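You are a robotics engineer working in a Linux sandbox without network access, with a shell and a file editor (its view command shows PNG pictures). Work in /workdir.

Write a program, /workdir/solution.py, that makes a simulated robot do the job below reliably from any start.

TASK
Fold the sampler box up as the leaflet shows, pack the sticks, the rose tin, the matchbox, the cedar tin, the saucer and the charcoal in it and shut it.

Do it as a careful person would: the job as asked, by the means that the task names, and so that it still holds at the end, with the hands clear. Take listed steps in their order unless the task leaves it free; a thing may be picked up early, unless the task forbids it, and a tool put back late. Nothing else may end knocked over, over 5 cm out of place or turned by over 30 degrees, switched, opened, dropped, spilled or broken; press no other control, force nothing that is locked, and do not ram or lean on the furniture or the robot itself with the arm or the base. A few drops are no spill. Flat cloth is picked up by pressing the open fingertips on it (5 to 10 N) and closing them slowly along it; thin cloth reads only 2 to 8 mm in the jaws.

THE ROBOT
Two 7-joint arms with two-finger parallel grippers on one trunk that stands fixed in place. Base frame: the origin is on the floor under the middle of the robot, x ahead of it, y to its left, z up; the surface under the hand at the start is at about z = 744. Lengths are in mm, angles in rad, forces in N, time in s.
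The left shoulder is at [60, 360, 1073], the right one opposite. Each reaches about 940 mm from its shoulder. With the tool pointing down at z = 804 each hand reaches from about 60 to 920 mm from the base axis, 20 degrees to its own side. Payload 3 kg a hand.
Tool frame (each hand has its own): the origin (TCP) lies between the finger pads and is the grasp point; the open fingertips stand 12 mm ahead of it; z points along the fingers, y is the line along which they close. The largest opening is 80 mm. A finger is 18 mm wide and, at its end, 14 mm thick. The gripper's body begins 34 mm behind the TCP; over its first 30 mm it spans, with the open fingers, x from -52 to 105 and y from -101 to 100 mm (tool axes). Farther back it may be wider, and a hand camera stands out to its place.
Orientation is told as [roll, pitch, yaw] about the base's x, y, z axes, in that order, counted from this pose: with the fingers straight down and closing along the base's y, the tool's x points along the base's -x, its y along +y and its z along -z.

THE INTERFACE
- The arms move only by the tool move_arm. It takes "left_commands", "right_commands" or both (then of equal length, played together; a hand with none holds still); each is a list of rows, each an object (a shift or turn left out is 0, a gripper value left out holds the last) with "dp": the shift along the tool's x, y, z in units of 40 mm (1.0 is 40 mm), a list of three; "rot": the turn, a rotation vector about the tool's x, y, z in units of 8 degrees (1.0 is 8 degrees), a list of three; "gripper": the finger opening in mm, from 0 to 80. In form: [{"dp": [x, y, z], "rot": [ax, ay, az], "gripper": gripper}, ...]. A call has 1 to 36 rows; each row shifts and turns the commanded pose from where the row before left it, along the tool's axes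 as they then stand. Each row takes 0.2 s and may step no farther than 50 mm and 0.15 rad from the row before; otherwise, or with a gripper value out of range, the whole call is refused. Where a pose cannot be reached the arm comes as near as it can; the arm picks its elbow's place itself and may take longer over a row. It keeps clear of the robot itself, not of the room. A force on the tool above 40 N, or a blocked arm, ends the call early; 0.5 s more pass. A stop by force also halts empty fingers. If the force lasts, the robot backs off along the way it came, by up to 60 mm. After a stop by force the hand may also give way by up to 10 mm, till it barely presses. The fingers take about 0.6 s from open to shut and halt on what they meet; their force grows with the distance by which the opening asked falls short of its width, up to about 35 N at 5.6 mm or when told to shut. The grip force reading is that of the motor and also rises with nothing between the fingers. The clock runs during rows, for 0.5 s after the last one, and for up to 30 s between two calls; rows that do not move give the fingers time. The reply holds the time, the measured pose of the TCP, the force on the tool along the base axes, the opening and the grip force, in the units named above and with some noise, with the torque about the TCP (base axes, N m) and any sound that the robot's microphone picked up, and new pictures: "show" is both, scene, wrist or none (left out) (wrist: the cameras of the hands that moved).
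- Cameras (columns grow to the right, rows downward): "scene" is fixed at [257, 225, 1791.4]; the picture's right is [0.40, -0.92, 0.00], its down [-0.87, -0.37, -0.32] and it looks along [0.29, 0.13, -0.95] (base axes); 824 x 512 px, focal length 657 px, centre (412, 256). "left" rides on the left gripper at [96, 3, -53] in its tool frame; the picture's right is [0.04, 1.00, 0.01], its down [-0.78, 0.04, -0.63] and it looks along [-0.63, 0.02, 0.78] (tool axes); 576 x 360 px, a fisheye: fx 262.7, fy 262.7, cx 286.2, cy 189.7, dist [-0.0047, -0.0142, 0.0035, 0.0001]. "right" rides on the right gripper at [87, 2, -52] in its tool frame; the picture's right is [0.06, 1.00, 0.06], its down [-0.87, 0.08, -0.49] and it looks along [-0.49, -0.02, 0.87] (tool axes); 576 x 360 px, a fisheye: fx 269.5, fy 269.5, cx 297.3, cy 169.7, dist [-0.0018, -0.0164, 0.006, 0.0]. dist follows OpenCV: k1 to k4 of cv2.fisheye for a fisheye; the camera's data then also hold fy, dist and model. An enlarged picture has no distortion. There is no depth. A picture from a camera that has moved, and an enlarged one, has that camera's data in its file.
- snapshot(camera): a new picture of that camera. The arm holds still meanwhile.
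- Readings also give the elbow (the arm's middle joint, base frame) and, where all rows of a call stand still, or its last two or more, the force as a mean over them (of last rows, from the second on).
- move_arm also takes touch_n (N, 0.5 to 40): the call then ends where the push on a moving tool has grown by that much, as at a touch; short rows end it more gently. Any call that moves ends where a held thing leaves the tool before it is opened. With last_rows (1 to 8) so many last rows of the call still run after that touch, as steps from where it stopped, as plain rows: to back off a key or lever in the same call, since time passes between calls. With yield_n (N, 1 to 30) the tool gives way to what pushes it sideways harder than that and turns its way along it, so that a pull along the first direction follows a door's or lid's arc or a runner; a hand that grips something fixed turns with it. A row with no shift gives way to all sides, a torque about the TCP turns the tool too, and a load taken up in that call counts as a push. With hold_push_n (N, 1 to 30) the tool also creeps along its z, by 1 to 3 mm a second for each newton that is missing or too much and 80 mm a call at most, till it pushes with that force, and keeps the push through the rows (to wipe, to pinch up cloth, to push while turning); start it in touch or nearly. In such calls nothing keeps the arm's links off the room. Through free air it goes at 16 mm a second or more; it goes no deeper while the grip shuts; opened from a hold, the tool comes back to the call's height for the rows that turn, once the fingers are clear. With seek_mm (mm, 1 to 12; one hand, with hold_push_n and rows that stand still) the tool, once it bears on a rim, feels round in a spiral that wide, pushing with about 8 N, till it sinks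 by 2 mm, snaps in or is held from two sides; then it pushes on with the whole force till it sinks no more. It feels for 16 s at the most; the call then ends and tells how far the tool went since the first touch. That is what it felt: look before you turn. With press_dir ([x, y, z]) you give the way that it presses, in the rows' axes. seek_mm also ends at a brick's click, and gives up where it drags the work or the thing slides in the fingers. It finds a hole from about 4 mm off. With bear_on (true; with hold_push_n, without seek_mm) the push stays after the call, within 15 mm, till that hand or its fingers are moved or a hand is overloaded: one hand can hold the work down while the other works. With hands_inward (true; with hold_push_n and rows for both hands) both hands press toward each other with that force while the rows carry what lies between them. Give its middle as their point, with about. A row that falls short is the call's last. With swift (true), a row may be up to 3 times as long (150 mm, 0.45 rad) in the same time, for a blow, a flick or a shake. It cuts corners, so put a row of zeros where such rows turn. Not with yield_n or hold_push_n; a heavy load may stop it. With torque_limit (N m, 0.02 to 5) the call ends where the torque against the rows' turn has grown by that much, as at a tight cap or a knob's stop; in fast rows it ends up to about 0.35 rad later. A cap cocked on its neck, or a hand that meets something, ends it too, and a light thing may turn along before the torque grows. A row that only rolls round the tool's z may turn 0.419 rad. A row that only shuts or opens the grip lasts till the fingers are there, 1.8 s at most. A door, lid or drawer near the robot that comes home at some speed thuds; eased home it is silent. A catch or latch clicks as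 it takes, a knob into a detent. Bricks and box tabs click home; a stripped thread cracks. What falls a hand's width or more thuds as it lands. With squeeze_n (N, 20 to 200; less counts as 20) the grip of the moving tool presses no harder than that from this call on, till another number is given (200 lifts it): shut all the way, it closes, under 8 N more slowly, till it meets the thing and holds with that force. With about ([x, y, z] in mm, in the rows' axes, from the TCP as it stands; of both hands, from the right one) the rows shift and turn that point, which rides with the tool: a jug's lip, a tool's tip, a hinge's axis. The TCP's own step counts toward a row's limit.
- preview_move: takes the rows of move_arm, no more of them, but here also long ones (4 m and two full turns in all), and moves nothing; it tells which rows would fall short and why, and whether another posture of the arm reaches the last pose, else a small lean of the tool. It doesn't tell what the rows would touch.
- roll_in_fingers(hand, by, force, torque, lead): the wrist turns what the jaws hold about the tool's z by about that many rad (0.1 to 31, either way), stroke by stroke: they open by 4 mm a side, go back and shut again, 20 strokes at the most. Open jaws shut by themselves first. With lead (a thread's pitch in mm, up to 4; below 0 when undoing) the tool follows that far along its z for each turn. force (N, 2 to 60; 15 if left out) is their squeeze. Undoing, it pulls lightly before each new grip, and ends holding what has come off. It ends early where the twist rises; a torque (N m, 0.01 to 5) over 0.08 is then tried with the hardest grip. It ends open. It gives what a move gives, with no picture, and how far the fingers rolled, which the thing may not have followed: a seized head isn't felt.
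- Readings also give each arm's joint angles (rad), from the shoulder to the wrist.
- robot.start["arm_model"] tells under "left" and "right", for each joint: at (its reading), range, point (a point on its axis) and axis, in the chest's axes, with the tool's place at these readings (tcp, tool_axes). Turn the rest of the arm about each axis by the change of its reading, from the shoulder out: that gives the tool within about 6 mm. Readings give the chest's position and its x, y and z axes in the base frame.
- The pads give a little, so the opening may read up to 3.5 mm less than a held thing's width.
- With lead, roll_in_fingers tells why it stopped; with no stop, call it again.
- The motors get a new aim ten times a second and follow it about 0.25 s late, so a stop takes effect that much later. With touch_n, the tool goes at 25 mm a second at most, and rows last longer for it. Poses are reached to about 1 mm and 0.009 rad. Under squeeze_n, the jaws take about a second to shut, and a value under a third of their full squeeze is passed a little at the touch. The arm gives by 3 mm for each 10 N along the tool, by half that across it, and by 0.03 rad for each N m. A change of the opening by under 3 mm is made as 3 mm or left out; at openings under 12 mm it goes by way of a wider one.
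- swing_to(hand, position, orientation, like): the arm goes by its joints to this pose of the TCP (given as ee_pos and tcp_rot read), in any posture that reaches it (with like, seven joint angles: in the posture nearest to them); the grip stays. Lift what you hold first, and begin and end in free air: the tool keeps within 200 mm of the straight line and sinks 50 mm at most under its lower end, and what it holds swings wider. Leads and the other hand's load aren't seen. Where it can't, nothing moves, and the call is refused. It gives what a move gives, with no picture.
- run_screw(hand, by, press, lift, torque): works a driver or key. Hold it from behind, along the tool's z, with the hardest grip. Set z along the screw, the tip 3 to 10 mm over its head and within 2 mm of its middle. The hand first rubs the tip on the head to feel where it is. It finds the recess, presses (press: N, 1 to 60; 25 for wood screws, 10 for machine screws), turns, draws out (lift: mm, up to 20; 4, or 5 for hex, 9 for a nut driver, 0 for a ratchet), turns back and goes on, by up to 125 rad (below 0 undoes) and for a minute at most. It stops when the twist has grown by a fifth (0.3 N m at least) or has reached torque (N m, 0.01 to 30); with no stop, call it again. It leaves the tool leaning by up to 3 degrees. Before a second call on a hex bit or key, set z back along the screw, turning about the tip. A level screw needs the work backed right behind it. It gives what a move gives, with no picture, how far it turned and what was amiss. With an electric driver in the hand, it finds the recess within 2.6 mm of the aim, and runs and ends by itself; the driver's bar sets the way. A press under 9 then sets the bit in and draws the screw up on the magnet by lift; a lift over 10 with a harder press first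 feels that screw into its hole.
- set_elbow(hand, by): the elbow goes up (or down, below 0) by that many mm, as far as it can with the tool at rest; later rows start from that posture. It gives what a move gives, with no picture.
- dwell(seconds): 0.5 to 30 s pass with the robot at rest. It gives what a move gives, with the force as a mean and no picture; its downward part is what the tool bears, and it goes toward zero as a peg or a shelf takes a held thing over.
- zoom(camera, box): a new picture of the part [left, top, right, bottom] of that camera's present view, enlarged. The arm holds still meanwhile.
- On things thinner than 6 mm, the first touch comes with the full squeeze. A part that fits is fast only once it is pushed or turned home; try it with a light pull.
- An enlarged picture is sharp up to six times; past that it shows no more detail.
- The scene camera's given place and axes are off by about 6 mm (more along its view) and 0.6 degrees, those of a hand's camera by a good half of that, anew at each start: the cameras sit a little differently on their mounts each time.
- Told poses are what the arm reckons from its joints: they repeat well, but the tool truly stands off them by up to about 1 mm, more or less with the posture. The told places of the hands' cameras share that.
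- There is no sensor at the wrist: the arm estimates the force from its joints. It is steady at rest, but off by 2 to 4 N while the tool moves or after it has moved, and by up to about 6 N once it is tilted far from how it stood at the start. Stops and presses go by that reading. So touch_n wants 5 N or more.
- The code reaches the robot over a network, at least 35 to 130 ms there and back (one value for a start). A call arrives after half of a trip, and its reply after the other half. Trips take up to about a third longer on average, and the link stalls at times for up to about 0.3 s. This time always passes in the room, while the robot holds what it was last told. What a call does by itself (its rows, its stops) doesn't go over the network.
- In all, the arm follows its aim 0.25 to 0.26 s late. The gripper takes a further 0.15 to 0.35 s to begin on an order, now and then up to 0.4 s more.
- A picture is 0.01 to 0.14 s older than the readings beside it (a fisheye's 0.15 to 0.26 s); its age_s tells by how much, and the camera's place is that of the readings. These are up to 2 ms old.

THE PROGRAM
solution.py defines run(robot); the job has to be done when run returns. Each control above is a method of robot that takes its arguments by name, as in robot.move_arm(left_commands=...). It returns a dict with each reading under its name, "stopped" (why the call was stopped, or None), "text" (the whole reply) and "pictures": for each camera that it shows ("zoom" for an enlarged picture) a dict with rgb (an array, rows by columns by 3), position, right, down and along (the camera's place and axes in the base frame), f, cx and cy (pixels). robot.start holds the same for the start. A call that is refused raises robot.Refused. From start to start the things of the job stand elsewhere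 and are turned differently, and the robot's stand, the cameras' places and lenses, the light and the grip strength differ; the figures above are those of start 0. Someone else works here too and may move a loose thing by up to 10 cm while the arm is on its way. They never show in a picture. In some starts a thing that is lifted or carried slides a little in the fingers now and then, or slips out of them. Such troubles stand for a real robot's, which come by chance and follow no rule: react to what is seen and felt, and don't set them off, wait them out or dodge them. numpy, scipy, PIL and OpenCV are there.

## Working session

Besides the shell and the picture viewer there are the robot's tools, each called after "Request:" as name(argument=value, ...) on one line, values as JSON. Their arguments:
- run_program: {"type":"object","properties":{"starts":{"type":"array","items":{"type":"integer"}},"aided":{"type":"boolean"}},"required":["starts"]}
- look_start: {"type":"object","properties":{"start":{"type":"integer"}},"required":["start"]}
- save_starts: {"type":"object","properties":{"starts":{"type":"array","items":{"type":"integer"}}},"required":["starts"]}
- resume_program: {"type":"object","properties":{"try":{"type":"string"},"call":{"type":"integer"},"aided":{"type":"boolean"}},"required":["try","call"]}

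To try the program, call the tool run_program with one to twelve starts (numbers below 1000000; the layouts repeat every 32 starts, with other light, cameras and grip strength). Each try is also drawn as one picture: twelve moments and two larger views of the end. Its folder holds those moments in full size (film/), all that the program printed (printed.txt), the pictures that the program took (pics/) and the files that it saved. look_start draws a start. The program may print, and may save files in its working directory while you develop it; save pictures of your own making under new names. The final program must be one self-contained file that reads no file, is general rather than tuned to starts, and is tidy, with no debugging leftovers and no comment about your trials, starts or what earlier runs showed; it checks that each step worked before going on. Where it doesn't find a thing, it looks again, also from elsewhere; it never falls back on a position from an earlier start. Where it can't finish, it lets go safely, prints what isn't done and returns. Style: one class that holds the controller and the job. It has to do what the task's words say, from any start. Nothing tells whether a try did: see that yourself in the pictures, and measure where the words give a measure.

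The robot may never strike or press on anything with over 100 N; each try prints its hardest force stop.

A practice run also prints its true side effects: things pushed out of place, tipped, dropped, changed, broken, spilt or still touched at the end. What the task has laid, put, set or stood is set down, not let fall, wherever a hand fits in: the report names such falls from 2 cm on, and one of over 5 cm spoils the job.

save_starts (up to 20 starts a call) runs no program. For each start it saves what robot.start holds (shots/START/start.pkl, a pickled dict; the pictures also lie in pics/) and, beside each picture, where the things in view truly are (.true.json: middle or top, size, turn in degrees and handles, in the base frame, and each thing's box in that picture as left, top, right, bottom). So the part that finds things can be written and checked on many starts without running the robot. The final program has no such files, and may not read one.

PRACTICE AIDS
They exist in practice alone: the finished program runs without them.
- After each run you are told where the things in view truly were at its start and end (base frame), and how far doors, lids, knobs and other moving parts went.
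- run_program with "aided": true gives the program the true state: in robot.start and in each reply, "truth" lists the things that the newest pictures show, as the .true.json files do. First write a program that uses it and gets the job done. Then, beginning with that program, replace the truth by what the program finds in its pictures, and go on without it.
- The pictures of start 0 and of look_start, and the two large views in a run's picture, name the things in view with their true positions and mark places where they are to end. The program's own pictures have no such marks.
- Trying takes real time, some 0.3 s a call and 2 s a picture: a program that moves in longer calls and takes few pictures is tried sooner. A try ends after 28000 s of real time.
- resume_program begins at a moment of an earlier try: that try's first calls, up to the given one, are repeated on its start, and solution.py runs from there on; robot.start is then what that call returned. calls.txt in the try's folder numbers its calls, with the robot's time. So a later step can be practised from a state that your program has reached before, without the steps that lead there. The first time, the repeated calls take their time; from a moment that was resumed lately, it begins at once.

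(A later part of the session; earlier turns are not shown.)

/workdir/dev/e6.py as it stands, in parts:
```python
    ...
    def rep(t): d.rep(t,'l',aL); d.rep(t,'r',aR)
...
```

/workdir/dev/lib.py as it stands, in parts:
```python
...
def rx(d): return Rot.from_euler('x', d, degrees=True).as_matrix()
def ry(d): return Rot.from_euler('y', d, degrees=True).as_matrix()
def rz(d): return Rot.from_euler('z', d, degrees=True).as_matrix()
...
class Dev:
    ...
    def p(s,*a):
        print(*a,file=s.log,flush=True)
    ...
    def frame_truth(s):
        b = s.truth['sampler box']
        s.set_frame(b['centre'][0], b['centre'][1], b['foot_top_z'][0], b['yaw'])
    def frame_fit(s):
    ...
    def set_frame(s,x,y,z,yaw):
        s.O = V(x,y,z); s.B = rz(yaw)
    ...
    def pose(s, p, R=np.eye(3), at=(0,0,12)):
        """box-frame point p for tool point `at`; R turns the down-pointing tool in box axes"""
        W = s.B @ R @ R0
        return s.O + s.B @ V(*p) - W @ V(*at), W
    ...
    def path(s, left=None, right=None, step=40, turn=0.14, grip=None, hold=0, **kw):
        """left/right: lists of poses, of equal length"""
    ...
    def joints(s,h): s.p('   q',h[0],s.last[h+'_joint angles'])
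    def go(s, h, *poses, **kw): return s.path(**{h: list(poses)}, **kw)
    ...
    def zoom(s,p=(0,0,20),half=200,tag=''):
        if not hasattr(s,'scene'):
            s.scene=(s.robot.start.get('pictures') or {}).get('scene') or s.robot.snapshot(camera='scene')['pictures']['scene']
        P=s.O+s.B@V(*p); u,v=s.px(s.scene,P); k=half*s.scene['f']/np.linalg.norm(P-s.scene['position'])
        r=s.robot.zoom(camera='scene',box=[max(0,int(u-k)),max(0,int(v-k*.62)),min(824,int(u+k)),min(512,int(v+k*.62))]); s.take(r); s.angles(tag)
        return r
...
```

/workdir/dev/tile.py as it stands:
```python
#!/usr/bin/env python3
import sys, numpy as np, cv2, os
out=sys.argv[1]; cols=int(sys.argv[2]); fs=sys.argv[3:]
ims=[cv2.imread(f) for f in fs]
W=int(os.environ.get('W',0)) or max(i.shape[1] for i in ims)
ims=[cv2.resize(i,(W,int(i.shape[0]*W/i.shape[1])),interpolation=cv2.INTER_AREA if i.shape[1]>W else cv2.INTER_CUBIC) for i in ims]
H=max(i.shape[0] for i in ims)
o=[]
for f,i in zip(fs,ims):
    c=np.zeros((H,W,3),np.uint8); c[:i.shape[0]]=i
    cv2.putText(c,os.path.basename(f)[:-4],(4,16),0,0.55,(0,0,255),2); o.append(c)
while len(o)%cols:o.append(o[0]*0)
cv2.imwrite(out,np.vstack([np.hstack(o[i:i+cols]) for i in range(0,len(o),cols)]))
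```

View /workdir/out/a.png

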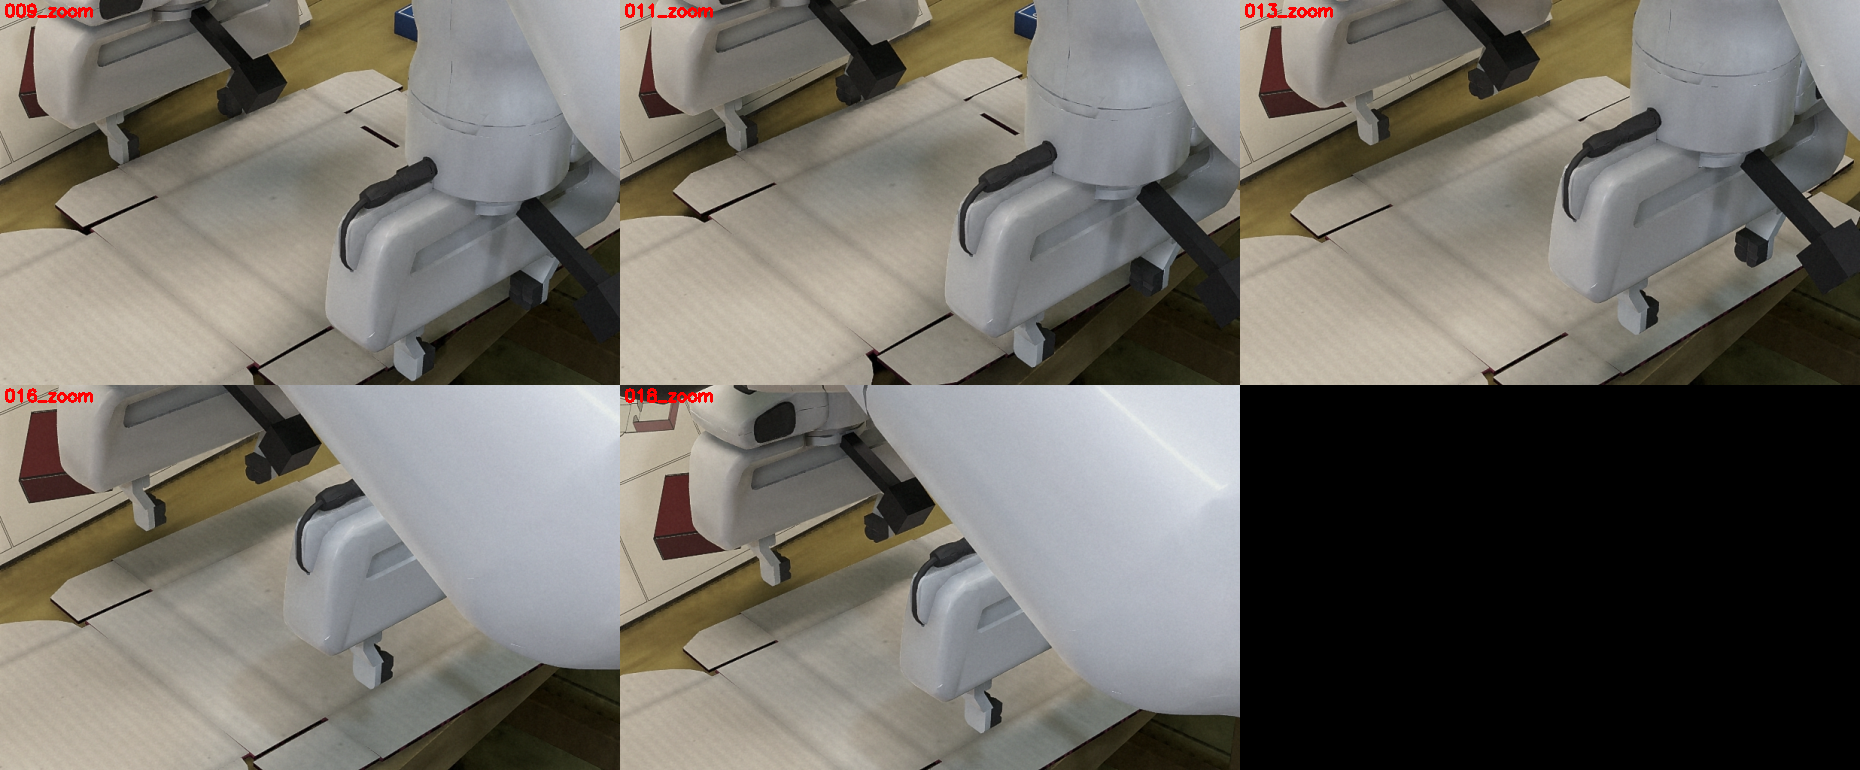

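```bash
cd /workdir && cat > dev/e7.py <<'EOF'
def shove(d,to):
    aL=(9,0,12); P=lambda x,z:d.pose((x,50,z),ry(1.5),aL)
    d.go('left',P(120,120),grip=80); d.go('left',P(140,30),step=20); d.go('left',P(140,0.6),step=4,hold=1)
    d.go('left',P(135.5-to,0.6),step=6,hold=1); d.go('left',P(140-to,5),P(100-to,120)); d.zoom((0,0,0),250); d.frame_fit()
def stroke(d,sg,Y,edge,over,pts):
    R=rx(18)@ry(3*sg)@rz(90); at=(9,-40*sg,12)
    P=lambda x,z,y=0:d.pose((sg*x,Y+y,z),R,at)
    d.go('right',P(143,80,-30),P(143,6))
    d.go('right',P(141,-0.3),P(edge-over,-0.3),step=2,hold=1); d.rep('over',at=at)
    d.go('right',*[P(*p) for p in pts],hold=1); d.rep('up',at=at)
    d.zoom((sg*100,Y+40,10),150)
    d.go('right',P(145,pts[-1][1]),P(145,80,-30),step=15)
    d.zoom((0,0,10),200,'released'); d.frame_fit()
def main(d,robot):
    d.frame_truth(); d.frame_fit()
    shove(d,40)
    RL=rx(-18)@rz(-90)
    d.path(left=[d.pose((0,-10,70),RL)],right=[d.pose((-100,-200,100),rx(15)@rz(90))],grip=80)
    d.go('left',d.pose((0,-20,12),RL))
    d.go('left',d.pose((0,-20,-4),RL),step=1.5,hold=2); d.rep('hold','l')
    d.joints('left'); d.joints('right')
    stroke(d,-1,-124,133.5,7,[(126.5,8),(125,17),(121,25),(113,31),(103,33),(93,33)])
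    stroke(d,1,-84,135.5,9,[(126,8),(124,16),(120,24),(113,30),(103,33),(93,33)])
EOF
dev/mk dev/e7.py
```

```text
(no output)
```

Request:
run_program(starts=[19], aided=true)

```text
start 19: the program ran to its end; ended at 37 s after 21 calls; force stops 0; side effects: sampler is still touched; picture: runs/017_start19/film.png
truly, at the start (base frame, mm): sampler box middle [532.0, -71.0, 739.0], turned -15.0 degrees; sticks middle [502.0, -563.0, 748.0], turned -30.0 degrees; sampler box inside top [532.0, -69.0, 741.0], turned -15.0 degrees; rose tin middle [621.0, -540.0, 749.0], turned 9.0 degrees; matchbox middle [433.0, -312.0, 746.0], turned 71.0 degrees; cedar tin middle [674.0, -407.0, 749.0], turned 176.0 degrees; saucer middle [564.0, -416.0, 746.0], turned -179.0 degrees; charcoal middle [598.0, -337.0, 748.0], turned -97.0 degrees; sampler box left side middle [424.0, -41.0, 739.0], turned to 0.0 degrees (shut 90.0, open 0.0); sampler box left back ear middle [454.0, 65.0, 739.0], turned to 0.0 degrees (shut 90.0, open 0.0); sampler box back wall middle [561.0, 37.0, 739.0], turned to -0.0 degrees (shut 90.0, open 0.0); sampler box left front ear middle [395.0, -150.0, 739.0], turned to -0.0 degrees (shut 90.0, open 0.0); sampler box front wall middle [502.0, -178.0, 739.0], turned to -0.0 degrees (shut 90.0, open 0.0); sampler box right side middle [639.0, -100.0, 739.0], turned to 0.0 degrees (shut 90.0, open 0.0); sampler box right back ear middle [668.0, 7.0, 739.0], turned to 0.0 degrees (shut 90.0, open 0.0); sampler box wall top middle [495.0, -205.0, 739.0], turned to -0.0 degrees (shut 90.0, open 0.0)
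truly, at the end (base frame, mm): sampler box middle [492.0, -61.0, 739.0], turned -17.0 degrees; sticks middle [502.0, -563.0, 748.0], turned -30.0 degrees; sampler box inside top [492.0, -59.0, 741.0], turned -17.0 degrees; rose tin middle [621.0, -540.0, 749.0], turned 9.0 degrees; matchbox middle [433.0, -312.0, 746.0], turned 71.0 degrees; cedar tin middle [674.0, -407.0, 749.0], turned 176.0 degrees; saucer middle [564.0, -416.0, 746.0], turned -179.0 degrees; charcoal middle [598.0, -337.0, 748.0], turned -97.0 degrees; sampler box right front ear middle [565.0, -200.0, 740.0], turned to 0.0 degrees (shut 90.0, open 0.0); sampler box front wall middle [460.0, -167.0, 739.0], turned to 0.0 degrees (shut 90.0, open 0.0); sampler box right side middle [598.0, -93.0, 740.0], turned to 1.1 degrees (shut 90.0, open 0.0); sampler box left side middle [385.0, -28.0, 740.0], turned to 1.0 degrees (shut 90.0, open 0.0); sampler box wall top middle [451.0, -194.0, 739.0], turned to 0.0 degrees (shut 90.0, open 0.0); sampler box back wall middle [524.0, 46.0, 739.0], turned to 0.0 degrees (shut 90.0, open 0.0); sampler box left front ear middle [353.0, -136.0, 740.0], turned to 1.2 degrees (shut 90.0, open 0.0); sampler box inner wall middle [443.0, -220.0, 739.0], turned to -0.0 degrees (shut 90.0, open 0.0)
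truly, parts that move: sampler box left side turns from 90 (shut) to 0 (open) degrees: 0 at the start, 0 to 1.1 on the way, 1 at the end; sampler box left back ear turns from 90 (shut) to 0 (open) degrees: 0 at the start, 0 to 0 on the way, 0 at the end; sampler box back wall turns from 90 (shut) to 0 (open) degrees: -0 at the start, -0 to -0 on the way, 0 at the end; sampler box left front ear turns from 90 (shut) to 0 (open) degrees: -0 at the start, -0 to 1.2 on the way, 1.2 at the end; sampler box front wall turns from 90 (shut) to 0 (open) degrees: -0 at the start, -0 to -0 on the way, 0 at the end; sampler box right side turns from 90 (shut) to 0 (open) degrees: 0 at the start, 0 to 1.8 on the way, 1.1 at the end; sampler box right back ear turns from 90 (shut) to 0 (open) degrees: 0 at the start, 0 to 0 on the way, -0 at the end; sampler box wall top turns from 90 (shut) to 0 (open) degrees: -0 at the start, -0 to -0 on the way, 0 at the end
```

```bash
cd /workdir && dev/show
```

```text
runs/017_start19
   >>  box[-41.1  -0.1   1. ] yaw-17.0 tilt0
hold l:[0.6 -21.2 5.2] e[0.6 -1.1 9.2] F[-5.3 0.1 19.3] w79.9
   q l [0.185, 0.81, 0.539, 2.025, -0.255, 0.304, -1.061]
   q r [-0.328, -0.244, 0.965, 2.972, 1.333, 0.363, -1.916]
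over l:[41.7 -12.4 2.7] e[1.7 -1.0 9.4] F[-2.0 0.4 18.4] w79.9 r:[-130.1 -125.2 -0.6] e[-3.5 -1.1 -0.5] F[-5.8 0.8 -0.4] w79.9
up l:[42.1 -12.0 2.7] e[2.1 -0.8 9.4] F[-0.3 1.4 17.4] w79.9 r:[-93.7 -124.6 33.1] e[-0.7 -0.6 0.1] F[0.2 2.7 -0.2] w79.9
   >>  LFE=1 LS=1 box[ 2.3 -0.2  1. ] yaw-16.0 tilt0
   >> released LFE=1 LS=1 box[ 2.3 -0.2  1. ] yaw-16.0 tilt0
over l:[-42.6 -11.9 2.6] e[-0.1 -1.2 9.4] F[-5.4 3.6 19.7] w79.9 r:[131.4 -85.9 2.4] e[4.7 -1.7 2.1] F[15.7 0.5 -0.9] w79.9
up l:[-42.6 -11.9 2.6] e[-0.1 -1.2 9.4] F[-4.4 3.0 18.6] w79.9 r:[92.2 -84.4 33.7] e[-0.9 -0.4 0.6] F[2.1 1.8 -0.7] w79.9
   >>  LFE=1 LS=1 RS=1 box[-2.4  0.3  1. ] yaw-17.0 tilt0
   >> released LFE=1 LS=1 RS=1 box[-2.1 -0.6  1. ] yaw-17.0 tilt0
```

```bash
cd /workdir && cat > dev/e8.py <<'EOF'
def shove(d,to):
    aL=(9,0,12); P=lambda x,z:d.pose((x,58,z),ry(1.5),aL)
    d.go('left',P(120,120),grip=80); d.go('left',P(140,30),step=20); d.go('left',P(140,0.6),step=4,hold=1)
    d.go('left',P(135.5-to,0.6),step=6,hold=1); d.go('left',P(140-to,5),P(100-to,120)); d.zoom((0,0,0),250); d.frame_fit()
cs=lambda a:(math.cos(math.radians(a)),math.sin(math.radians(a)))
def ear(d,sg):
    R=rx(2)@rz(90); at=(-9,0,12)
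    P=lambda y,z:d.pose((sg*106,y,z),R,at)
    d.go('right',P(-152,80),P(-152,6),grip=0)
    d.go('right',P(-151,-0.5),P(-145+4,-0.5),step=2,hold=1); d.rep('over','r',at=at)
    arc=lambda a:P(-83.2-58*cs(a)[0],-0.5+58*cs(a)[1])
    for aa in ((6,12),(20,28),(36,44,50)):
        d.go('right',*[arc(a) for a in aa]); d.rep(aa[-1],'r',at=at); d.zoom((sg*100,-100,10),120)
    d.go('right',P(-155,50),P(-160,80),step=15); d.zoom((sg*100,-100,10),120,'released')
def stroke(d,sg,Y,ptss):
    R=rx(18)@ry(5*sg)@rz(90); at=(9,-40*sg,12)
    P=lambda x,z,y=0:d.pose((sg*x,Y+y,z),R,at)
    d.go('right',P(143,80,-30),P(143,6),grip=80)
    for pts in ptss:
        d.go('right',*[P(*p) for p in pts],step=5); d.rep('up','r',at=at)
        d.zoom((sg*100,Y+40,10),150)
    d.go('right',P(145,pts[-1][1]),P(145,80,-30),step=15)
    d.zoom((0,0,10),200,'released'); d.frame_fit()
def main(d,robot):
    d.frame_truth(); d.frame_fit()
    shove(d,30)
    RL=rx(-18)@rz(-90)
    d.path(left=[d.pose((0,-10,70),RL)],right=[d.pose((0,-200,100),rx(5)@rz(90))],grip=80)
    d.go('left',d.pose((0,-10,12),RL))
    d.go('left',d.pose((0,-10,-4),RL),step=1.5,hold=2); d.rep('hold','l')
    ear(d,1)
    stroke(d,1,-130,[[(138,1),(127,2),(124,6)],[(118,14),(110,20)],[(100,25),(90,28)]])
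EOF
dev/mk dev/e8.py
```

```text
(no output)
```

Request:
run_program(starts=[19], aided=true)

```text
start 19: the program ran to its end; ended at 36 s after 28 calls; force stops 0; side effects: sampler is still touched; picture: runs/018_start19/film.png
truly, at the start (base frame, mm): sampler box middle [532.0, -71.0, 739.0], turned -15.0 degrees; sticks middle [502.0, -563.0, 748.0], turned -30.0 degrees; sampler box inside top [532.0, -69.0, 741.0], turned -15.0 degrees; rose tin middle [621.0, -540.0, 749.0], turned 9.0 degrees; matchbox middle [433.0, -312.0, 746.0], turned 71.0 degrees; cedar tin middle [674.0, -407.0, 749.0], turned 176.0 degrees; saucer middle [564.0, -416.0, 746.0], turned -179.0 degrees; charcoal middle [598.0, -337.0, 748.0], turned -97.0 degrees; sampler box left side middle [424.0, -41.0, 739.0], turned to 0.0 degrees (shut 90.0, open 0.0); sampler box left back ear middle [454.0, 65.0, 739.0], turned to 0.0 degrees (shut 90.0, open 0.0); sampler box back wall middle [561.0, 37.0, 739.0], turned to -0.0 degrees (shut 90.0, open 0.0); sampler box left front ear middle [395.0, -150.0, 739.0], turned to -0.0 degrees (shut 90.0, open 0.0); sampler box front wall middle [502.0, -178.0, 739.0], turned to -0.0 degrees (shut 90.0, open 0.0); sampler box right side middle [639.0, -100.0, 739.0], turned to 0.0 degrees (shut 90.0, open 0.0); sampler box right back ear middle [668.0, 7.0, 739.0], turned to 0.0 degrees (shut 90.0, open 0.0); sampler box wall top middle [495.0, -205.0, 739.0], turned to -0.0 degrees (shut 90.0, open 0.0)
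truly, at the end (base frame, mm): sampler box middle [504.0, -62.0, 739.0], turned -16.0 degrees; sticks middle [502.0, -563.0, 748.0], turned -30.0 degrees; sampler box inside top [504.0, -61.0, 741.0], turned -16.0 degrees; rose tin middle [621.0, -540.0, 749.0], turned 9.0 degrees; matchbox middle [433.0, -312.0, 746.0], turned 71.0 degrees; cedar tin middle [674.0, -407.0, 749.0], turned 176.0 degrees; saucer middle [564.0, -416.0, 746.0], turned -179.0 degrees; charcoal middle [598.0, -337.0, 748.0], turned -97.0 degrees; sampler box front wall middle [472.0, -169.0, 739.0], turned to -0.0 degrees (shut 90.0, open 0.0); sampler box right front ear middle [578.0, -202.0, 739.0], turned to -0.0 degrees (shut 90.0, open 0.0); sampler box right side middle [610.0, -94.0, 739.0], turned to 0.0 degrees (shut 90.0, open 0.0); sampler box left side middle [397.0, -31.0, 739.0], turned to 0.0 degrees (shut 90.0, open 0.0); sampler box back wall middle [535.0, 44.0, 739.0], turned to 0.0 degrees (shut 90.0, open 0.0); sampler box wall top middle [464.0, -196.0, 739.0], turned to -0.0 degrees (shut 90.0, open 0.0); sampler box inner wall middle [456.0, -222.0, 739.0], turned to -0.0 degrees (shut 90.0, open 0.0); sampler box left front ear middle [365.0, -139.0, 739.0], turned to 0.0 degrees (shut 90.0, open 0.0)
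truly, parts that move: sampler box left side turns from 90 (shut) to 0 (open) degrees: 0 at the start, 0 to 0 on the way, 0 at the end; sampler box left back ear turns from 90 (shut) to 0 (open) degrees: 0 at the start, 0 to 0 on the way, 0 at the end; sampler box back wall turns from 90 (shut) to 0 (open) degrees: -0 at the start, -0 to -0 on the way, 0 at the end; sampler box left front ear turns from 90 (shut) to 0 (open) degrees: -0 at the start, -0 to -0 on the way, 0 at the end; sampler box front wall turns from 90 (shut) to 0 (open) degrees: -0 at the start, -0 to -0 on the way, -0 at the end; sampler box right side turns from 90 (shut) to 0 (open) degrees: 0 at the start, 0 to 0 on the way, 0 at the end; sampler box right back ear turns from 90 (shut) to 0 (open) degrees: 0 at the start, 0 to 0 on the way, -0 at the end; sampler box wall top turns from 90 (shut) to 0 (open) degrees: -0 at the start, -0 to -0 on the way, -0 at the end
```

```bash
cd /workdir && dev/show
```

```text
runs/018_start19
   >>  box[-29.9   0.9   1. ] yaw-16.0 tilt0
hold l:[1.0 -10.6 5.2] e[1.0 -0.6 9.2] F[-6.8 3.7 21.7] w79.9
over r:[106.1 -143.6 0.5] e[0.1 -2.6 1.0] F[2.8 -5.1 1.4] w0.0
12 r:[105.9 -140.0 11.6] e[-0.1 -0.1 -0.0] F[0.4 1.3 -2.2] w0.0
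   >>  RFE=1 box[ 0.1 -0.1  1. ] yaw-16.0 tilt0
28 r:[105.4 -134.2 27.2] e[-0.6 0.2 0.4] F[1.7 2.0 -1.8] w0.0
   >>  RFE=1 box[ 0.1 -0.1  1. ] yaw-16.0 tilt0
50 r:[106.0 -120.5 44.2] e[-0.0 -0.0 0.2] F[1.5 2.2 -1.6] w0.0
   >>  RFE=1 box[ 0.1 -0.1  1. ] yaw-16.0 tilt0
   >> released RFE=1 box[ 0.1 -0.1  1. ] yaw-16.0 tilt0
up r:[123.6 -130.7 6.0] e[-0.4 -0.6 0.0] F[3.7 1.9 1.4] w79.9
   >>  box[1.  0.2 1. ] yaw-16.0 tilt0
up r:[110.0 -130.7 20.3] e[-0.1 -0.7 0.2] F[2.2 2.0 -1.6] w79.9
   >>  box[1.  0.2 1. ] yaw-16.0 tilt0
up r:[90.0 -129.9 29.1] e[0.0 0.0 1.0] F[3.4 0.7 -1.5] w79.9
   >>  box[1.  0.2 1. ] yaw-16.0 tilt0
   >> released box[1.  0.2 1. ] yaw-16.0 tilt0
```

```bash
cd /workdir
cat > dev/e9.py <<'EOF'
cs=lambda a:(math.cos(math.radians(a)),math.sin(math.radians(a)))
def shove(d,to):
    aL=(9,0,12); P=lambda x,z:d.pose((x,40,z),ry(1.5),aL)
    d.go('left',P(120,120),grip=80); d.go('left',P(140,30),step=20); d.go('left',P(140,0.6),step=4,hold=1)
    d.go('left',P(135.5-to,0.6),step=6,hold=1); d.go('left',P(140-to,5),P(100-to,120)); d.zoom((0,0,0),250); d.frame_fit()
def main(d,robot):
    d.frame_truth(); d.frame_fit()
    shove(d,30)
    RL=rx(-15)@rz(-90); Y=-20
    R=ry(-20)@rz(90); at=(0,25,12)
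    P=lambda x,z:d.pose((x,Y,z),R,at)
    d.path(left=[d.pose((30,60,70),RL)],right=[P(-150,60)],grip={'left':80,'right':50})
    d.path(left=[d.pose((30,60,12),RL)],right=[P(-142,10)])
    d.path(left=[d.pose((30,60,-4),RL)],right=[P(-142,-9)],step=1.5,hold=1); d.rep('hold',at=at); d.joints('right')
    arc=lambda a:P(-86.5-49*cs(a)[0]+3.3+4,-9+49*cs(a)[1]-a/10)
    for aa in ((0,),(8,16,24),(32,40,50),(60,70)):
        d.go('right',*[arc(a) for a in aa],step=5); d.rep(aa[-1],'r',at=at); d.zoom((-90,0,10),150)
    W=lambda a,r=33:d.pose((-86.5-r*cs(a)[0],Y,1.5+r*cs(a)[1]),ry(a-90)@rz(90),(0,0,0))
    d.go('right',W(70),step=8); d.zoom((-90,0,10),150,'free'); d.frame_fit()
    d.go('left',d.pose((100,200,120),RL))
    d.go('right',W(70),grip=0,hold=5); d.rep('pinch','r'); d.zoom((-90,0,10),150)
    for aa in ((80,90),(100,108),(115,120),(110,100,95)):
        d.go('right',*[W(a) for a in aa],turn=.1); d.rep(aa[-1],'r'); d.joints('right'); d.p(d.last['right_ft_torque']); d.zoom((-30,0,10),200)
    d.go('right',W(95),grip=30,hold=4); d.zoom((-30,0,10),200,'open')
    robot.dwell(seconds=10); d.zoom((-30,0,10),200,'later')
EOF
dev/mk dev/e9.py
```

```text
(no output)
```

Request:
run_program(starts=[19], aided=true)

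```text
start 19: the program ran to its end; ended at 32 s after 26 calls; force stops 0; side effects: sampler left side is still touched; picture: runs/019_start19/film.png
truly, at the start (base frame, mm): sampler box middle [532.0, -71.0, 739.0], turned -15.0 degrees; sticks middle [502.0, -563.0, 748.0], turned -30.0 degrees; sampler box inside top [532.0, -69.0, 741.0], turned -15.0 degrees; rose tin middle [621.0, -540.0, 749.0], turned 9.0 degrees; matchbox middle [433.0, -312.0, 746.0], turned 71.0 degrees; cedar tin middle [674.0, -407.0, 749.0], turned 176.0 degrees; saucer middle [564.0, -416.0, 746.0], turned -179.0 degrees; charcoal middle [598.0, -337.0, 748.0], turned -97.0 degrees; sampler box left side middle [424.0, -41.0, 739.0], turned to 0.0 degrees (shut 90.0, open 0.0); sampler box left back ear middle [454.0, 65.0, 739.0], turned to 0.0 degrees (shut 90.0, open 0.0); sampler box back wall middle [561.0, 37.0, 739.0], turned to -0.0 degrees (shut 90.0, open 0.0); sampler box left front ear middle [395.0, -150.0, 739.0], turned to -0.0 degrees (shut 90.0, open 0.0); sampler box front wall middle [502.0, -178.0, 739.0], turned to -0.0 degrees (shut 90.0, open 0.0); sampler box right side middle [639.0, -100.0, 739.0], turned to 0.0 degrees (shut 90.0, open 0.0); sampler box right back ear middle [668.0, 7.0, 739.0], turned to 0.0 degrees (shut 90.0, open 0.0); sampler box wall top middle [495.0, -205.0, 739.0], turned to -0.0 degrees (shut 90.0, open 0.0)
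truly, at the end (base frame, mm): sampler box middle [559.0, -77.0, 739.0], turned -13.0 degrees; sticks middle [502.0, -563.0, 748.0], turned -30.0 degrees; sampler box inside top [560.0, -75.0, 741.0], turned -13.0 degrees; rose tin middle [621.0, -540.0, 749.0], turned 9.0 degrees; matchbox middle [433.0, -312.0, 746.0], turned 71.0 degrees; cedar tin middle [674.0, -407.0, 749.0], turned 176.0 degrees; saucer middle [564.0, -416.0, 746.0], turned -179.0 degrees; charcoal middle [598.0, -337.0, 748.0], turned -97.0 degrees; sampler box left side middle [453.0, -52.0, 748.0], turned to 21.2 degrees (shut 90.0, open 0.0); sampler box left front ear middle [427.0, -162.0, 748.0], turned to -0.0 degrees (shut 90.0, open 0.0); sampler box left back ear middle [478.0, 56.0, 748.0], turned to -0.0 degrees (shut 90.0, open 0.0); sampler box right lid wing middle [707.0, 115.0, 739.0], turned to 0.0 degrees (shut 90.0, open 0.0); sampler box lid middle [608.0, 135.0, 739.0], turned to 0.0 degrees (shut 90.0, open 0.0); sampler box back wall middle [584.0, 31.0, 739.0], turned to -0.0 degrees (shut 90.0, open 0.0); sampler box right back ear middle [692.0, 6.0, 739.0], turned to 0.2 degrees (shut 90.0, open 0.0); sampler box front wall middle [534.0, -185.0, 739.0], turned to 0.2 degrees (shut 90.0, open 0.0)
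truly, parts that move: sampler box left side turns from 90 (shut) to 0 (open) degrees: 0 at the start, 0 to 65.8 on the way, 21.2 at the end; sampler box left back ear turns from 90 (shut) to 0 (open) degrees: 0 at the start, 0 to 0 on the way, -0 at the end; sampler box back wall turns from 90 (shut) to 0 (open) degrees: -0 at the start, -0 to 0.2 on the way, -0 at the end; sampler box left front ear turns from 90 (shut) to 0 (open) degrees: -0 at the start, -0 to -0 on the way, -0 at the end; sampler box front wall turns from 90 (shut) to 0 (open) degrees: -0 at the start, -0 to 0.2 on the way, 0.2 at the end; sampler box right side turns from 90 (shut) to 0 (open) degrees: 0 at the start, 0 to 0 on the way, 0 at the end; sampler box right back ear turns from 90 (shut) to 0 (open) degrees: 0 at the start, 0 to 0.2 on the way, 0.2 at the end; sampler box wall top turns from 90 (shut) to 0 (open) degrees: -0 at the start, -0 to -0 on the way, -0 at the end
```

```bash
cd /workdir && W=480 dev/show 4
```

```text
runs/019_start19
   >>  box[-29.7  -0.1   1. ] yaw-15.0 tilt0
hold l:[56.2 59.5 5.0] e[1.2 -0.4 9.0] F[-6.4 0.9 19.8] w79.9 r:[-142.6 -20.2 -8.3] e[-0.7 -0.3 0.8] F[2.3 1.5 0.5] w50.0
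   q r [-1.609, -0.593, 2.487, 2.583, -0.307, -0.051, -0.009]
0 r:[-130.1 -20.0 -9.2] e[-1.9 -0.0 -0.1] F[-4.8 2.8 0.4] w50.4
   >>  box[ 0.9 -0.2  1. ] yaw-15.0 tilt0
24 r:[-125.7 -20.8 7.1] e[-1.7 -0.7 -1.4] F[-4.4 0.8 -6.3] w50.8
   >>  LS=19 box[ 3.1 -0.6  1. ] yaw-15.0 tilt0
50 r:[-114.0 -19.9 23.4] e[-3.3 0.1 -0.2] F[-5.8 -0.1 -1.5] w50.8
   >>  LS=43 box[ 4.1 -0.4  1. ] yaw-15.0 tilt0
70 r:[-97.4 -20.1 29.4] e[-1.4 -0.1 -0.7] F[-3.5 1.1 0.9] w50.4
   >>  LS=66 box[ 4.1 -0.4  1. ] yaw-15.0 tilt0
   >> free LS=35 box[ 4.1 -0.4  1. ] yaw-15.0 tilt0
pinch r:[-92.8 -19.2 23.3] e[0.8 0.8 2.0] F[0.7 -0.3 6.3] w6.1
   >>  LS=34 box[28.4 -0.8  1. ] yaw-14.0 tilt0
90 r:[-86.6 -18.6 25.2] e[-0.3 1.3 2.7] F[0.1 4.0 9.2] w6.8
   q r [-2.07, -0.429, 2.843, 2.463, 0.435, 0.283, -0.935]
[-0.23, 0.09, 0.1]
   >>  LS=34 box[36.6 -0.7  1. ] yaw-15.0 tilt0
   stopped: stopped in row 2 (right hand): the held thing left the tool; the commanded pose is now the measured one
ABORT l:[100.9 199.5 119.2] e[0.9 -0.5 -0.8] F[-0.5 -0.2 -1.4] w79.9 r:[-83.5 -20.4 21.5] e[0.0 0.0 0.0] F[1.1 2.8 0.0] w0.0
   >>  LS=21 box[53.8  0.7  1. ] yaw-13.0 tilt0
```

View /workdir/out/a.png

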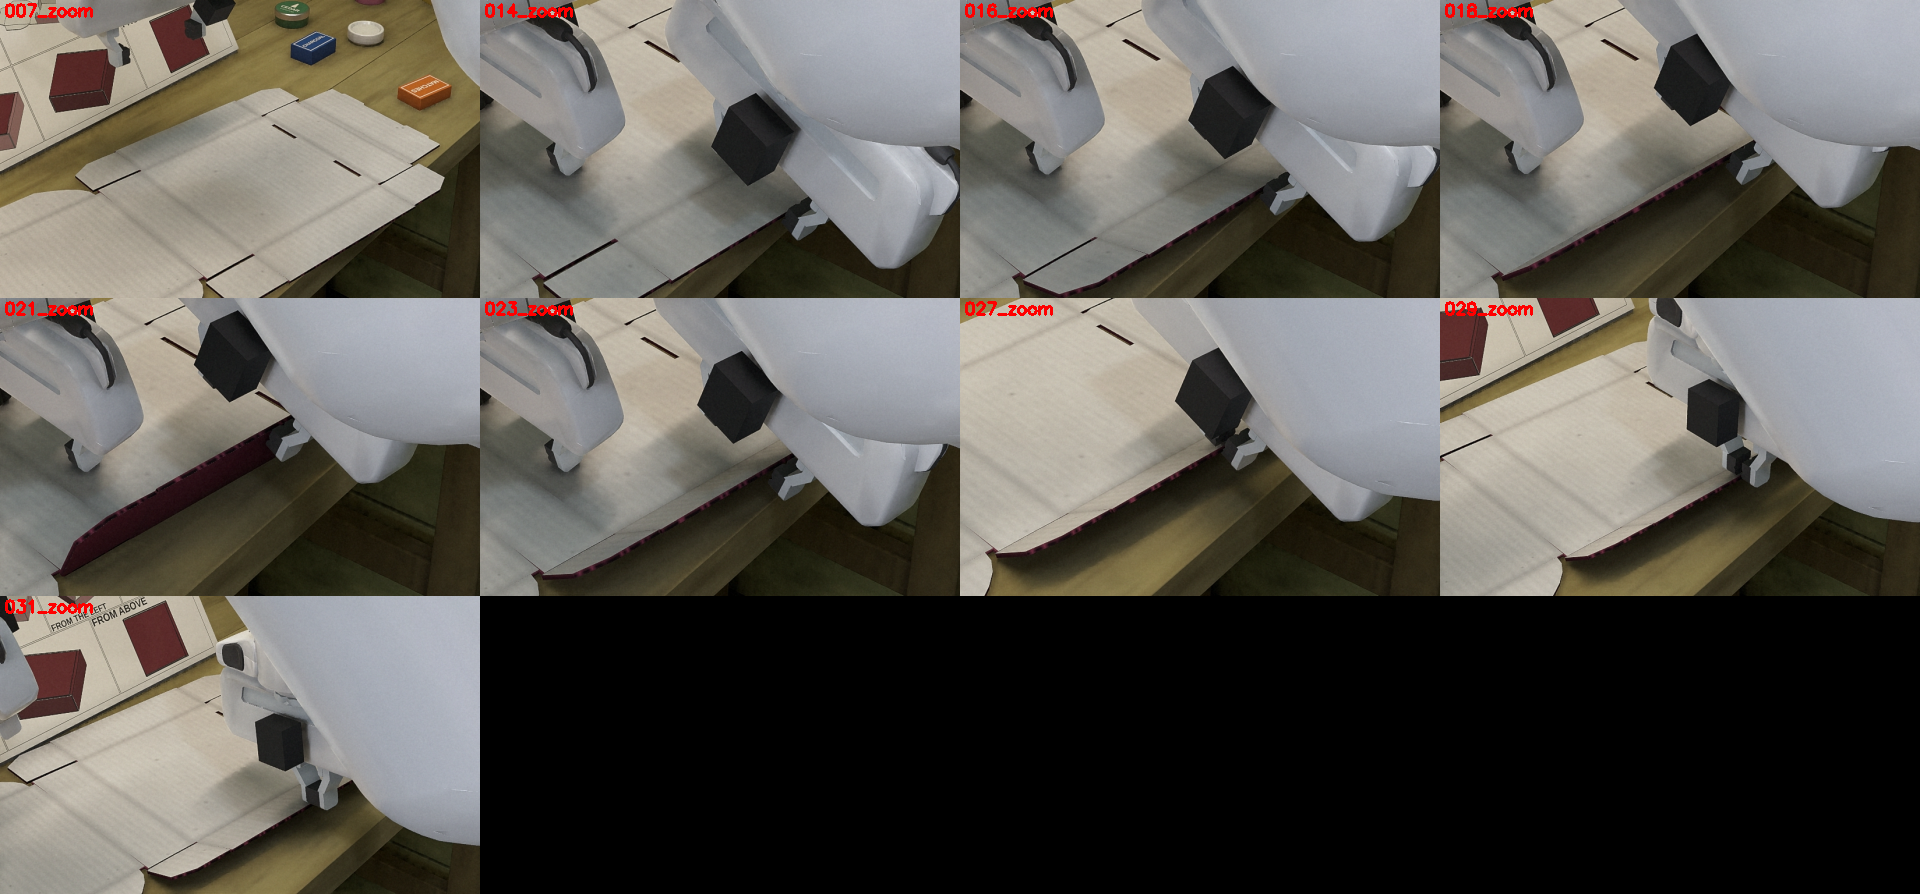

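```bash
cd /workdir && python3 - <<'EOF'
s=open('dev/e9.py').read()
a=s.index("    for aa in ((0,)")
s=s[:a]+'''    d.go('right',*[arc(a) for a in (0,8,16,24,32,40,50,60,70)],step=8); d.rep(70,'r',at=at); d.zoom((0,0,10),200); d.frame_fit()
    W=lambda a,r=30:d.pose((-86.5-r*cs(a)[0],Y,1.5+r*cs(a)[1]),ry(a-90)@rz(90),(0,0,0))
    d.go('right',W(70),grip=0,step=6,hold=3); d.rep('pinch','r'); d.zoom((-90,0,10),150)
    d.go('left',d.pose((30,60,30),RL),d.pose((100,200,120),RL))
    for aa in ((80,90),(100,108),(115,120),(125,)):
        d.go('right',*[W(a) for a in aa],turn=.1,hold=2); d.rep(aa[-1],'r'); d.joints('right'); d.p(d.last['right_ft_torque']); d.zoom((-30,0,10),200)
    d.go('right',W(110),W(100),W(90))
    d.go('right',W(90),grip=50,hold=4); d.zoom((-30,0,10),200,'open')
    robot.dwell(seconds=10); d.zoom((-30,0,10),200,'later')
'''
open('dev/e9.py','w').write(s)
EOF
dev/mk dev/e9.py
```

```text
(no output)
```

Request:
run_program(starts=[19], aided=true)

```text
start 19: the program ran to its end; ended at 47 s after 27 calls; force stops 0; side effects: none; picture: runs/020_start19/film.png
truly, at the start (base frame, mm): sampler box middle [532.0, -71.0, 739.0], turned -15.0 degrees; sticks middle [502.0, -563.0, 748.0], turned -30.0 degrees; sampler box inside top [532.0, -69.0, 741.0], turned -15.0 degrees; rose tin middle [621.0, -540.0, 749.0], turned 9.0 degrees; matchbox middle [433.0, -312.0, 746.0], turned 71.0 degrees; cedar tin middle [674.0, -407.0, 749.0], turned 176.0 degrees; saucer middle [564.0, -416.0, 746.0], turned -179.0 degrees; charcoal middle [598.0, -337.0, 748.0], turned -97.0 degrees; sampler box left side middle [424.0, -41.0, 739.0], turned to 0.0 degrees (shut 90.0, open 0.0); sampler box left back ear middle [454.0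, 65.0, 739.0], turned to 0.0 degrees (shut 90.0, open 0.0); sampler box back wall middle [561.0, 37.0, 739.0], turned to -0.0 degrees (shut 90.0, open 0.0); sampler box left front ear middle [395.0, -150.0, 739.0], turned to -0.0 degrees (shut 90.0, open 0.0); sampler box front wall middle [502.0, -178.0, 739.0], turned to -0.0 degrees (shut 90.0, open 0.0); sampler box right side middle [639.0, -100.0, 739.0], turned to 0.0 degrees (shut 90.0, open 0.0); sampler box right back ear middle [668.0, 7.0, 739.0], turned to 0.0 degrees (shut 90.0, open 0.0); sampler box wall top middle [495.0, -205.0, 739.0], turned to -0.0 degrees (shut 90.0, open 0.0)
truly, at the end (base frame, mm): sampler box middle [507.0, -63.0, 739.0], turned -15.0 degrees; sticks middle [502.0, -563.0, 748.0], turned -30.0 degrees; sampler box inside top [507.0, -62.0, 741.0], turned -15.0 degrees; rose tin middle [621.0, -540.0, 749.0], turned 9.0 degrees; matchbox middle [433.0, -312.0, 746.0], turned 71.0 degrees; cedar tin middle [674.0, -407.0, 749.0], turned 176.0 degrees; saucer middle [564.0, -416.0, 746.0], turned -179.0 degrees; charcoal middle [598.0, -337.0, 748.0], turned -97.0 degrees; sampler box left side middle [413.0, -39.0, 762.0], turned to 66.1 degrees (shut 90.0, open 0.0); sampler box left front ear middle [385.0, -148.0, 762.0], turned to 0.0 degrees (shut 90.0, open 0.0); sampler box left back ear middle [441.0, 68.0, 762.0], turned to 0.0 degrees (shut 90.0, open 0.0); sampler box right lid wing middle [660.0, 124.0, 739.0], turned to 0.1 degrees (shut 90.0, open 0.0); sampler box front wall middle [478.0, -171.0, 739.0], turned to 0.0 degrees (shut 90.0, open 0.0); sampler box wall top middle [471.0, -198.0, 739.0], turned to -0.0 degrees (shut 90.0, open 0.0); sampler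 box right back ear middle [642.0, 15.0, 740.0], turned to 0.8 degrees (shut 90.0, open 0.0); sampler box back wall middle [535.0, 44.0, 739.0], turned to -0.0 degrees (shut 90.0, open 0.0)
truly, parts that move: sampler box left side turns from 90 (shut) to 0 (open) degrees: 0 at the start, 0 to 125.6 on the way, 66.1 at the end; sampler box left back ear turns from 90 (shut) to 0 (open) degrees: 0 at the start, 0 to 0 on the way, 0 at the end; sampler box back wall turns from 90 (shut) to 0 (open) degrees: -0 at the start, -0 to -0 on the way, -0 at the end; sampler box left front ear turns from 90 (shut) to 0 (open) degrees: -0 at the start, -0 to -0 on the way, 0 at the end; sampler box front wall turns from 90 (shut) to 0 (open) degrees: -0 at the start, -0 to -0 on the way, 0 at the end; sampler box right side turns from 90 (shut) to 0 (open) degrees: 0 at the start, 0 to 0.1 on the way, 0.1 at the end; sampler box right back ear turns from 90 (shut) to 0 (open) degrees: 0 at the start, 0 to 0.8 on the way, 0.8 at the end; sampler box wall top turns from 90 (shut) to 0 (open) degrees: -0 at the start, -0 to -0 on the way, -0 at the end
```

```bash
cd /workdir && W=480 dev/show 4
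```

```text
runs/020_start19
   >>  box[-29.9   0.9   1. ] yaw-15.0 tilt0
hold l:[56.0 59.4 4.7] e[1.0 -0.6 8.7] F[-6.2 2.5 19.5] w79.9 r:[-142.9 -20.1 -9.1] e[-0.9 -0.1 -0.0] F[2.0 0.7 0.5] w50.0
   q r [-1.611, -0.597, 2.489, 2.583, -0.307, -0.056, -0.009]
70 r:[-97.4 -20.1 30.1] e[-1.4 -0.0 0.0] F[-3.6 2.9 -1.5] w50.4
   >>  LS=66 box[ 4.3 -0.6  1. ] yaw-15.0 tilt0
pinch r:[-90.5 -19.7 27.9] e[2.0 0.3 9.4] F[5.9 -5.7 26.3] w2.9
   >>  LS=67 RBE=1 box[7.  1.5 1. ] yaw-14.0 tilt0
90 r:[-81.7 -18.8 30.1] e[4.6 1.2 10.6] F[7.0 -3.2 27.9] w2.9
   q r [-2.054, -0.422, 2.82, 2.461, 0.421, 0.29, -0.925]
[-0.77, -0.29, 0.35]
   >>  LS=87 RBE=1 box[6.  1.2 1. ] yaw-14.0 tilt0
108 r:[-74.6 -17.8 29.1] e[6.2 2.1 10.6] F[8.4 2.0 24.1] w2.9
   q r [-2.147, -0.483, 2.794, 2.279, 0.66, 0.7, -1.211]
[-0.27, -0.03, 0.16]
   >>  LS=106 RBE=1 box[3.1 0.4 1. ] yaw-15.0 tilt0
120 r:[-72.2 -18.3 26.3] e[5.2 1.6 9.2] F[5.3 2.6 22.2] w2.9
   q r [-2.152, -0.586, 2.71, 2.135, 0.757, 1.005, -1.319]
[-0.17, 0.01, 0.21]
   >>  LS=120 RBE=1 box[-1.   0.4  1. ] yaw-15.0 tilt0
125 r:[-70.7 -18.4 24.9] e[5.4 1.4 8.6] F[6.3 1.6 21.9] w2.9
   q r [-2.149, -0.646, 2.667, 2.068, 0.799, 1.136, -1.358]
[0.16, 0.19, 0.18]
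   >>  LS=126 RBE=1 box[-2.   0.1  1. ] yaw-15.0 tilt0
   >> open LS=66 RBE=1 box[-0.   0.6  1. ] yaw-15.0 tilt0
   >> later LS=66 RBE=1 box[-0.   0.6  1. ] yaw-15.0 tilt0
```

```bash
cd /workdir && cut -c1-100 runs/020_start19/calls.txt | tail -8; cat > dev/e10.py <<'EOF'
cs=lambda a:(math.cos(math.radians(a)),math.sin(math.radians(a)))
def main(d,robot):
    d.set_frame(507,-63,738,-15); d.zoom((0,0,10),200); d.frame_truth(); d.frame_fit(); Y=-20
    W=lambda a,r=34:d.pose((-86.5-r*cs(a)[0],Y,1.5+r*cs(a)[1]),ry(a-90)@rz(90),(0,0,0))
    def pinch(a):
        d.go('right',W(a)); d.go('right',W(a),grip=0,hold=3); d.rep('pinch','r'); d.zoom((-30,0,10),200); d.frame_fit()
    pinch(68)
    d.go('right',*[W(a) for a in (80,90,100,110,118,125)],hold=2); d.rep(125,'r'); d.p(d.last['right_ft_torque']); d.zoom((-30,0,10),200)
    d.go('right',W(125),grip=80,hold=4); d.zoom((-30,0,10),200,'open at 125')
    d.go('right',W(110),W(95)); d.zoom((-30,0,10),200,'free')
    robot.dwell(seconds=10); d.zoom((-30,0,10),200,'later'); d.frame_fit()
    pinch(80)
    d.go('right',W(90),hold=2); robot.dwell(seconds=20); d.zoom((-30,0,10),200)
    d.go('right',W(90),grip=80,hold=4); d.zoom((-30,0,10),200,'open at 90 after 20 s')
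    robot.dwell(seconds=10); d.zoom((-30,0,10),200,'later')
EOF
dev/mk dev/e10.py
```

```text
20 30.3 s zoom
21 31.5 s move_arm
22 31.6 s zoom
23 33.4 s move_arm
24 36.2 s move_arm
25 36.3 s zoom
26 46.9 s dwell
27 47.0 s zoom
```

Request:
resume_program(try="020_start19", call=26, aided=true)

```text
start 19: the program ran to its end; ended at 53 s after 7 calls; force stops 1, the hardest at 88 N; side effects: sampler left side is still touched; picture: runs/021_start19/film.png
truly, at the start (base frame, mm): sampler box middle [532.0, -71.0, 739.0], turned -15.0 degrees; sticks middle [502.0, -563.0, 748.0], turned -30.0 degrees; sampler box inside top [532.0, -69.0, 741.0], turned -15.0 degrees; rose tin middle [621.0, -540.0, 749.0], turned 9.0 degrees; matchbox middle [433.0, -312.0, 746.0], turned 71.0 degrees; cedar tin middle [674.0, -407.0, 749.0], turned 176.0 degrees; saucer middle [564.0, -416.0, 746.0], turned -179.0 degrees; charcoal middle [598.0, -337.0, 748.0], turned -97.0 degrees; sampler box left side middle [424.0, -41.0, 739.0], turned to 0.0 degrees (shut 90.0, open 0.0); sampler box left back ear middle [454.0, 65.0, 739.0], turned to 0.0 degrees (shut 90.0, open 0.0); sampler box back wall middle [561.0, 37.0, 739.0], turned to -0.0 degrees (shut 90.0, open 0.0); sampler box left front ear middle [395.0, -150.0, 739.0], turned to -0.0 degrees (shut 90.0, open 0.0); sampler box front wall middle [502.0, -178.0, 739.0], turned to -0.0 degrees (shut 90.0, open 0.0); sampler box right side middle [639.0, -100.0, 739.0], turned to 0.0 degrees (shut 90.0, open 0.0); sampler box right back ear middle [668.0, 7.0, 739.0], turned to 0.0 degrees (shut 90.0, open 0.0); sampler box wall top middle [495.0, -205.0, 739.0], turned to -0.0 degrees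 (shut 90.0, open 0.0)
truly, at the end (base frame, mm): sampler box middle [508.0, -64.0, 739.0], turned -15.0 degrees; sticks middle [502.0, -563.0, 748.0], turned -30.0 degrees; sampler box inside top [509.0, -63.0, 741.0], turned -15.0 degrees; rose tin middle [621.0, -540.0, 749.0], turned 9.0 degrees; matchbox middle [433.0, -312.0, 746.0], turned 71.0 degrees; cedar tin middle [674.0, -407.0, 749.0], turned 176.0 degrees; saucer middle [564.0, -416.0, 746.0], turned -179.0 degrees; charcoal middle [598.0, -337.0, 748.0], turned -97.0 degrees; sampler box left side middle [437.0, -45.0, 761.0], turned to 121.1 degrees (shut 90.0, open 0.0); sampler box left front ear middle [408.0, -154.0, 761.0], turned to 0.0 degrees (shut 90.0, open 0.0); sampler box front wall middle [479.0, -172.0, 740.0], turned to 0.2 degrees (shut 90.0, open 0.0); sampler box right lid wing middle [663.0, 123.0, 739.0], turned to 0.1 degrees (shut 90.0, open 0.0); sampler box left back ear middle [466.0, 62.0, 761.0], turned to 0.0 degrees (shut 90.0, open 0.0); sampler box wall top middle [472.0, -199.0, 740.0], turned to 0.0 degrees (shut 90.0, open 0.0); sampler box back wall middle [537.0, 43.0, 739.0], turned to 0.0 degrees (shut 90.0, open 0.0); sampler box right back ear middle [644.0, 14.0, 740.0], turned to 0.7 degrees (shut 90.0, open 0.0)
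truly, parts that move: sampler box left side turns from 90 (shut) to 0 (open) degrees: 0 at the start, 0 to 125.6 on the way, 121.1 at the end; sampler box left back ear turns from 90 (shut) to 0 (open) degrees: 0 at the start, 0 to 0 on the way, 0 at the end; sampler box back wall turns from 90 (shut) to 0 (open) degrees: -0 at the start, -0 to -0 on the way, 0 at the end; sampler box left front ear turns from 90 (shut) to 0 (open) degrees: -0 at the start, -0 to -0 on the way, 0 at the end; sampler box front wall turns from 90 (shut) to 0 (open) degrees: -0 at the start, -0 to 0.2 on the way, 0.2 at the end; sampler box right side turns from 90 (shut) to 0 (open) degrees: 0 at the start, 0 to 0.1 on the way, 0.1 at the end; sampler box right back ear turns from 90 (shut) to 0 (open) degrees: 0 at the start, 0 to 0.8 on the way, 0.7 at the end; sampler box wall top turns from 90 (shut) to 0 (open) degrees: -0 at the start, -0 to -0 on the way, 0 at the end
```

```bash
cd /workdir && W=480 dev/show 4
```

```text
runs/021_start19
   >>  LS=66 RBE=1 box[0. 0. 1.] yaw-15.0 tilt0
pinch r:[-94.6 -21.6 12.5] e[0.1 -1.5 -9.4] F[1.2 -0.3 4.3] w2.9
   >>  LS=68 RBE=1 box[-3.8  0.4  1. ] yaw-14.0 tilt0
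   stopped: stopped in row 11 (right hand): the force on the tool passed its limit at 88 N (the readings are from after the stop); the commanded pose is now the measured one
ABORT l:[106.9 197.6 119.3] e[0.4 0.0 0.1] F[-0.3 0.3 -1.3] w79.9 r:[-73.7 -22.1 12.0] e[0.0 0.0 0.0] F[-1.0 1.4 3.2] w2.9
   >>  LS=121 RBE=1 box[ 5.8 -0.8  1. ] yaw-15.0 tilt0
```

```bash
cd /workdir && W=620 dev/tile.py out/a.png 3 $(ls runs/020_start19/pics/*zoom.png | tail -7) $(ls runs/021_start19/pics/*zoom.png | head -2); cat runs/021_start19/printed.txt | head -30; cat runs/021_start19/calls.txt | tail
```

```text
24 36.2 s move_arm
25 36.3 s zoom
26 46.9 s dwell
27 47.0 s snapshot
28 47.1 s zoom
29 48.4 s move_arm
30 50.4 s move_arm
31 50.5 s zoom
32 53.2 s move_arm
33 53.3 s zoom
```

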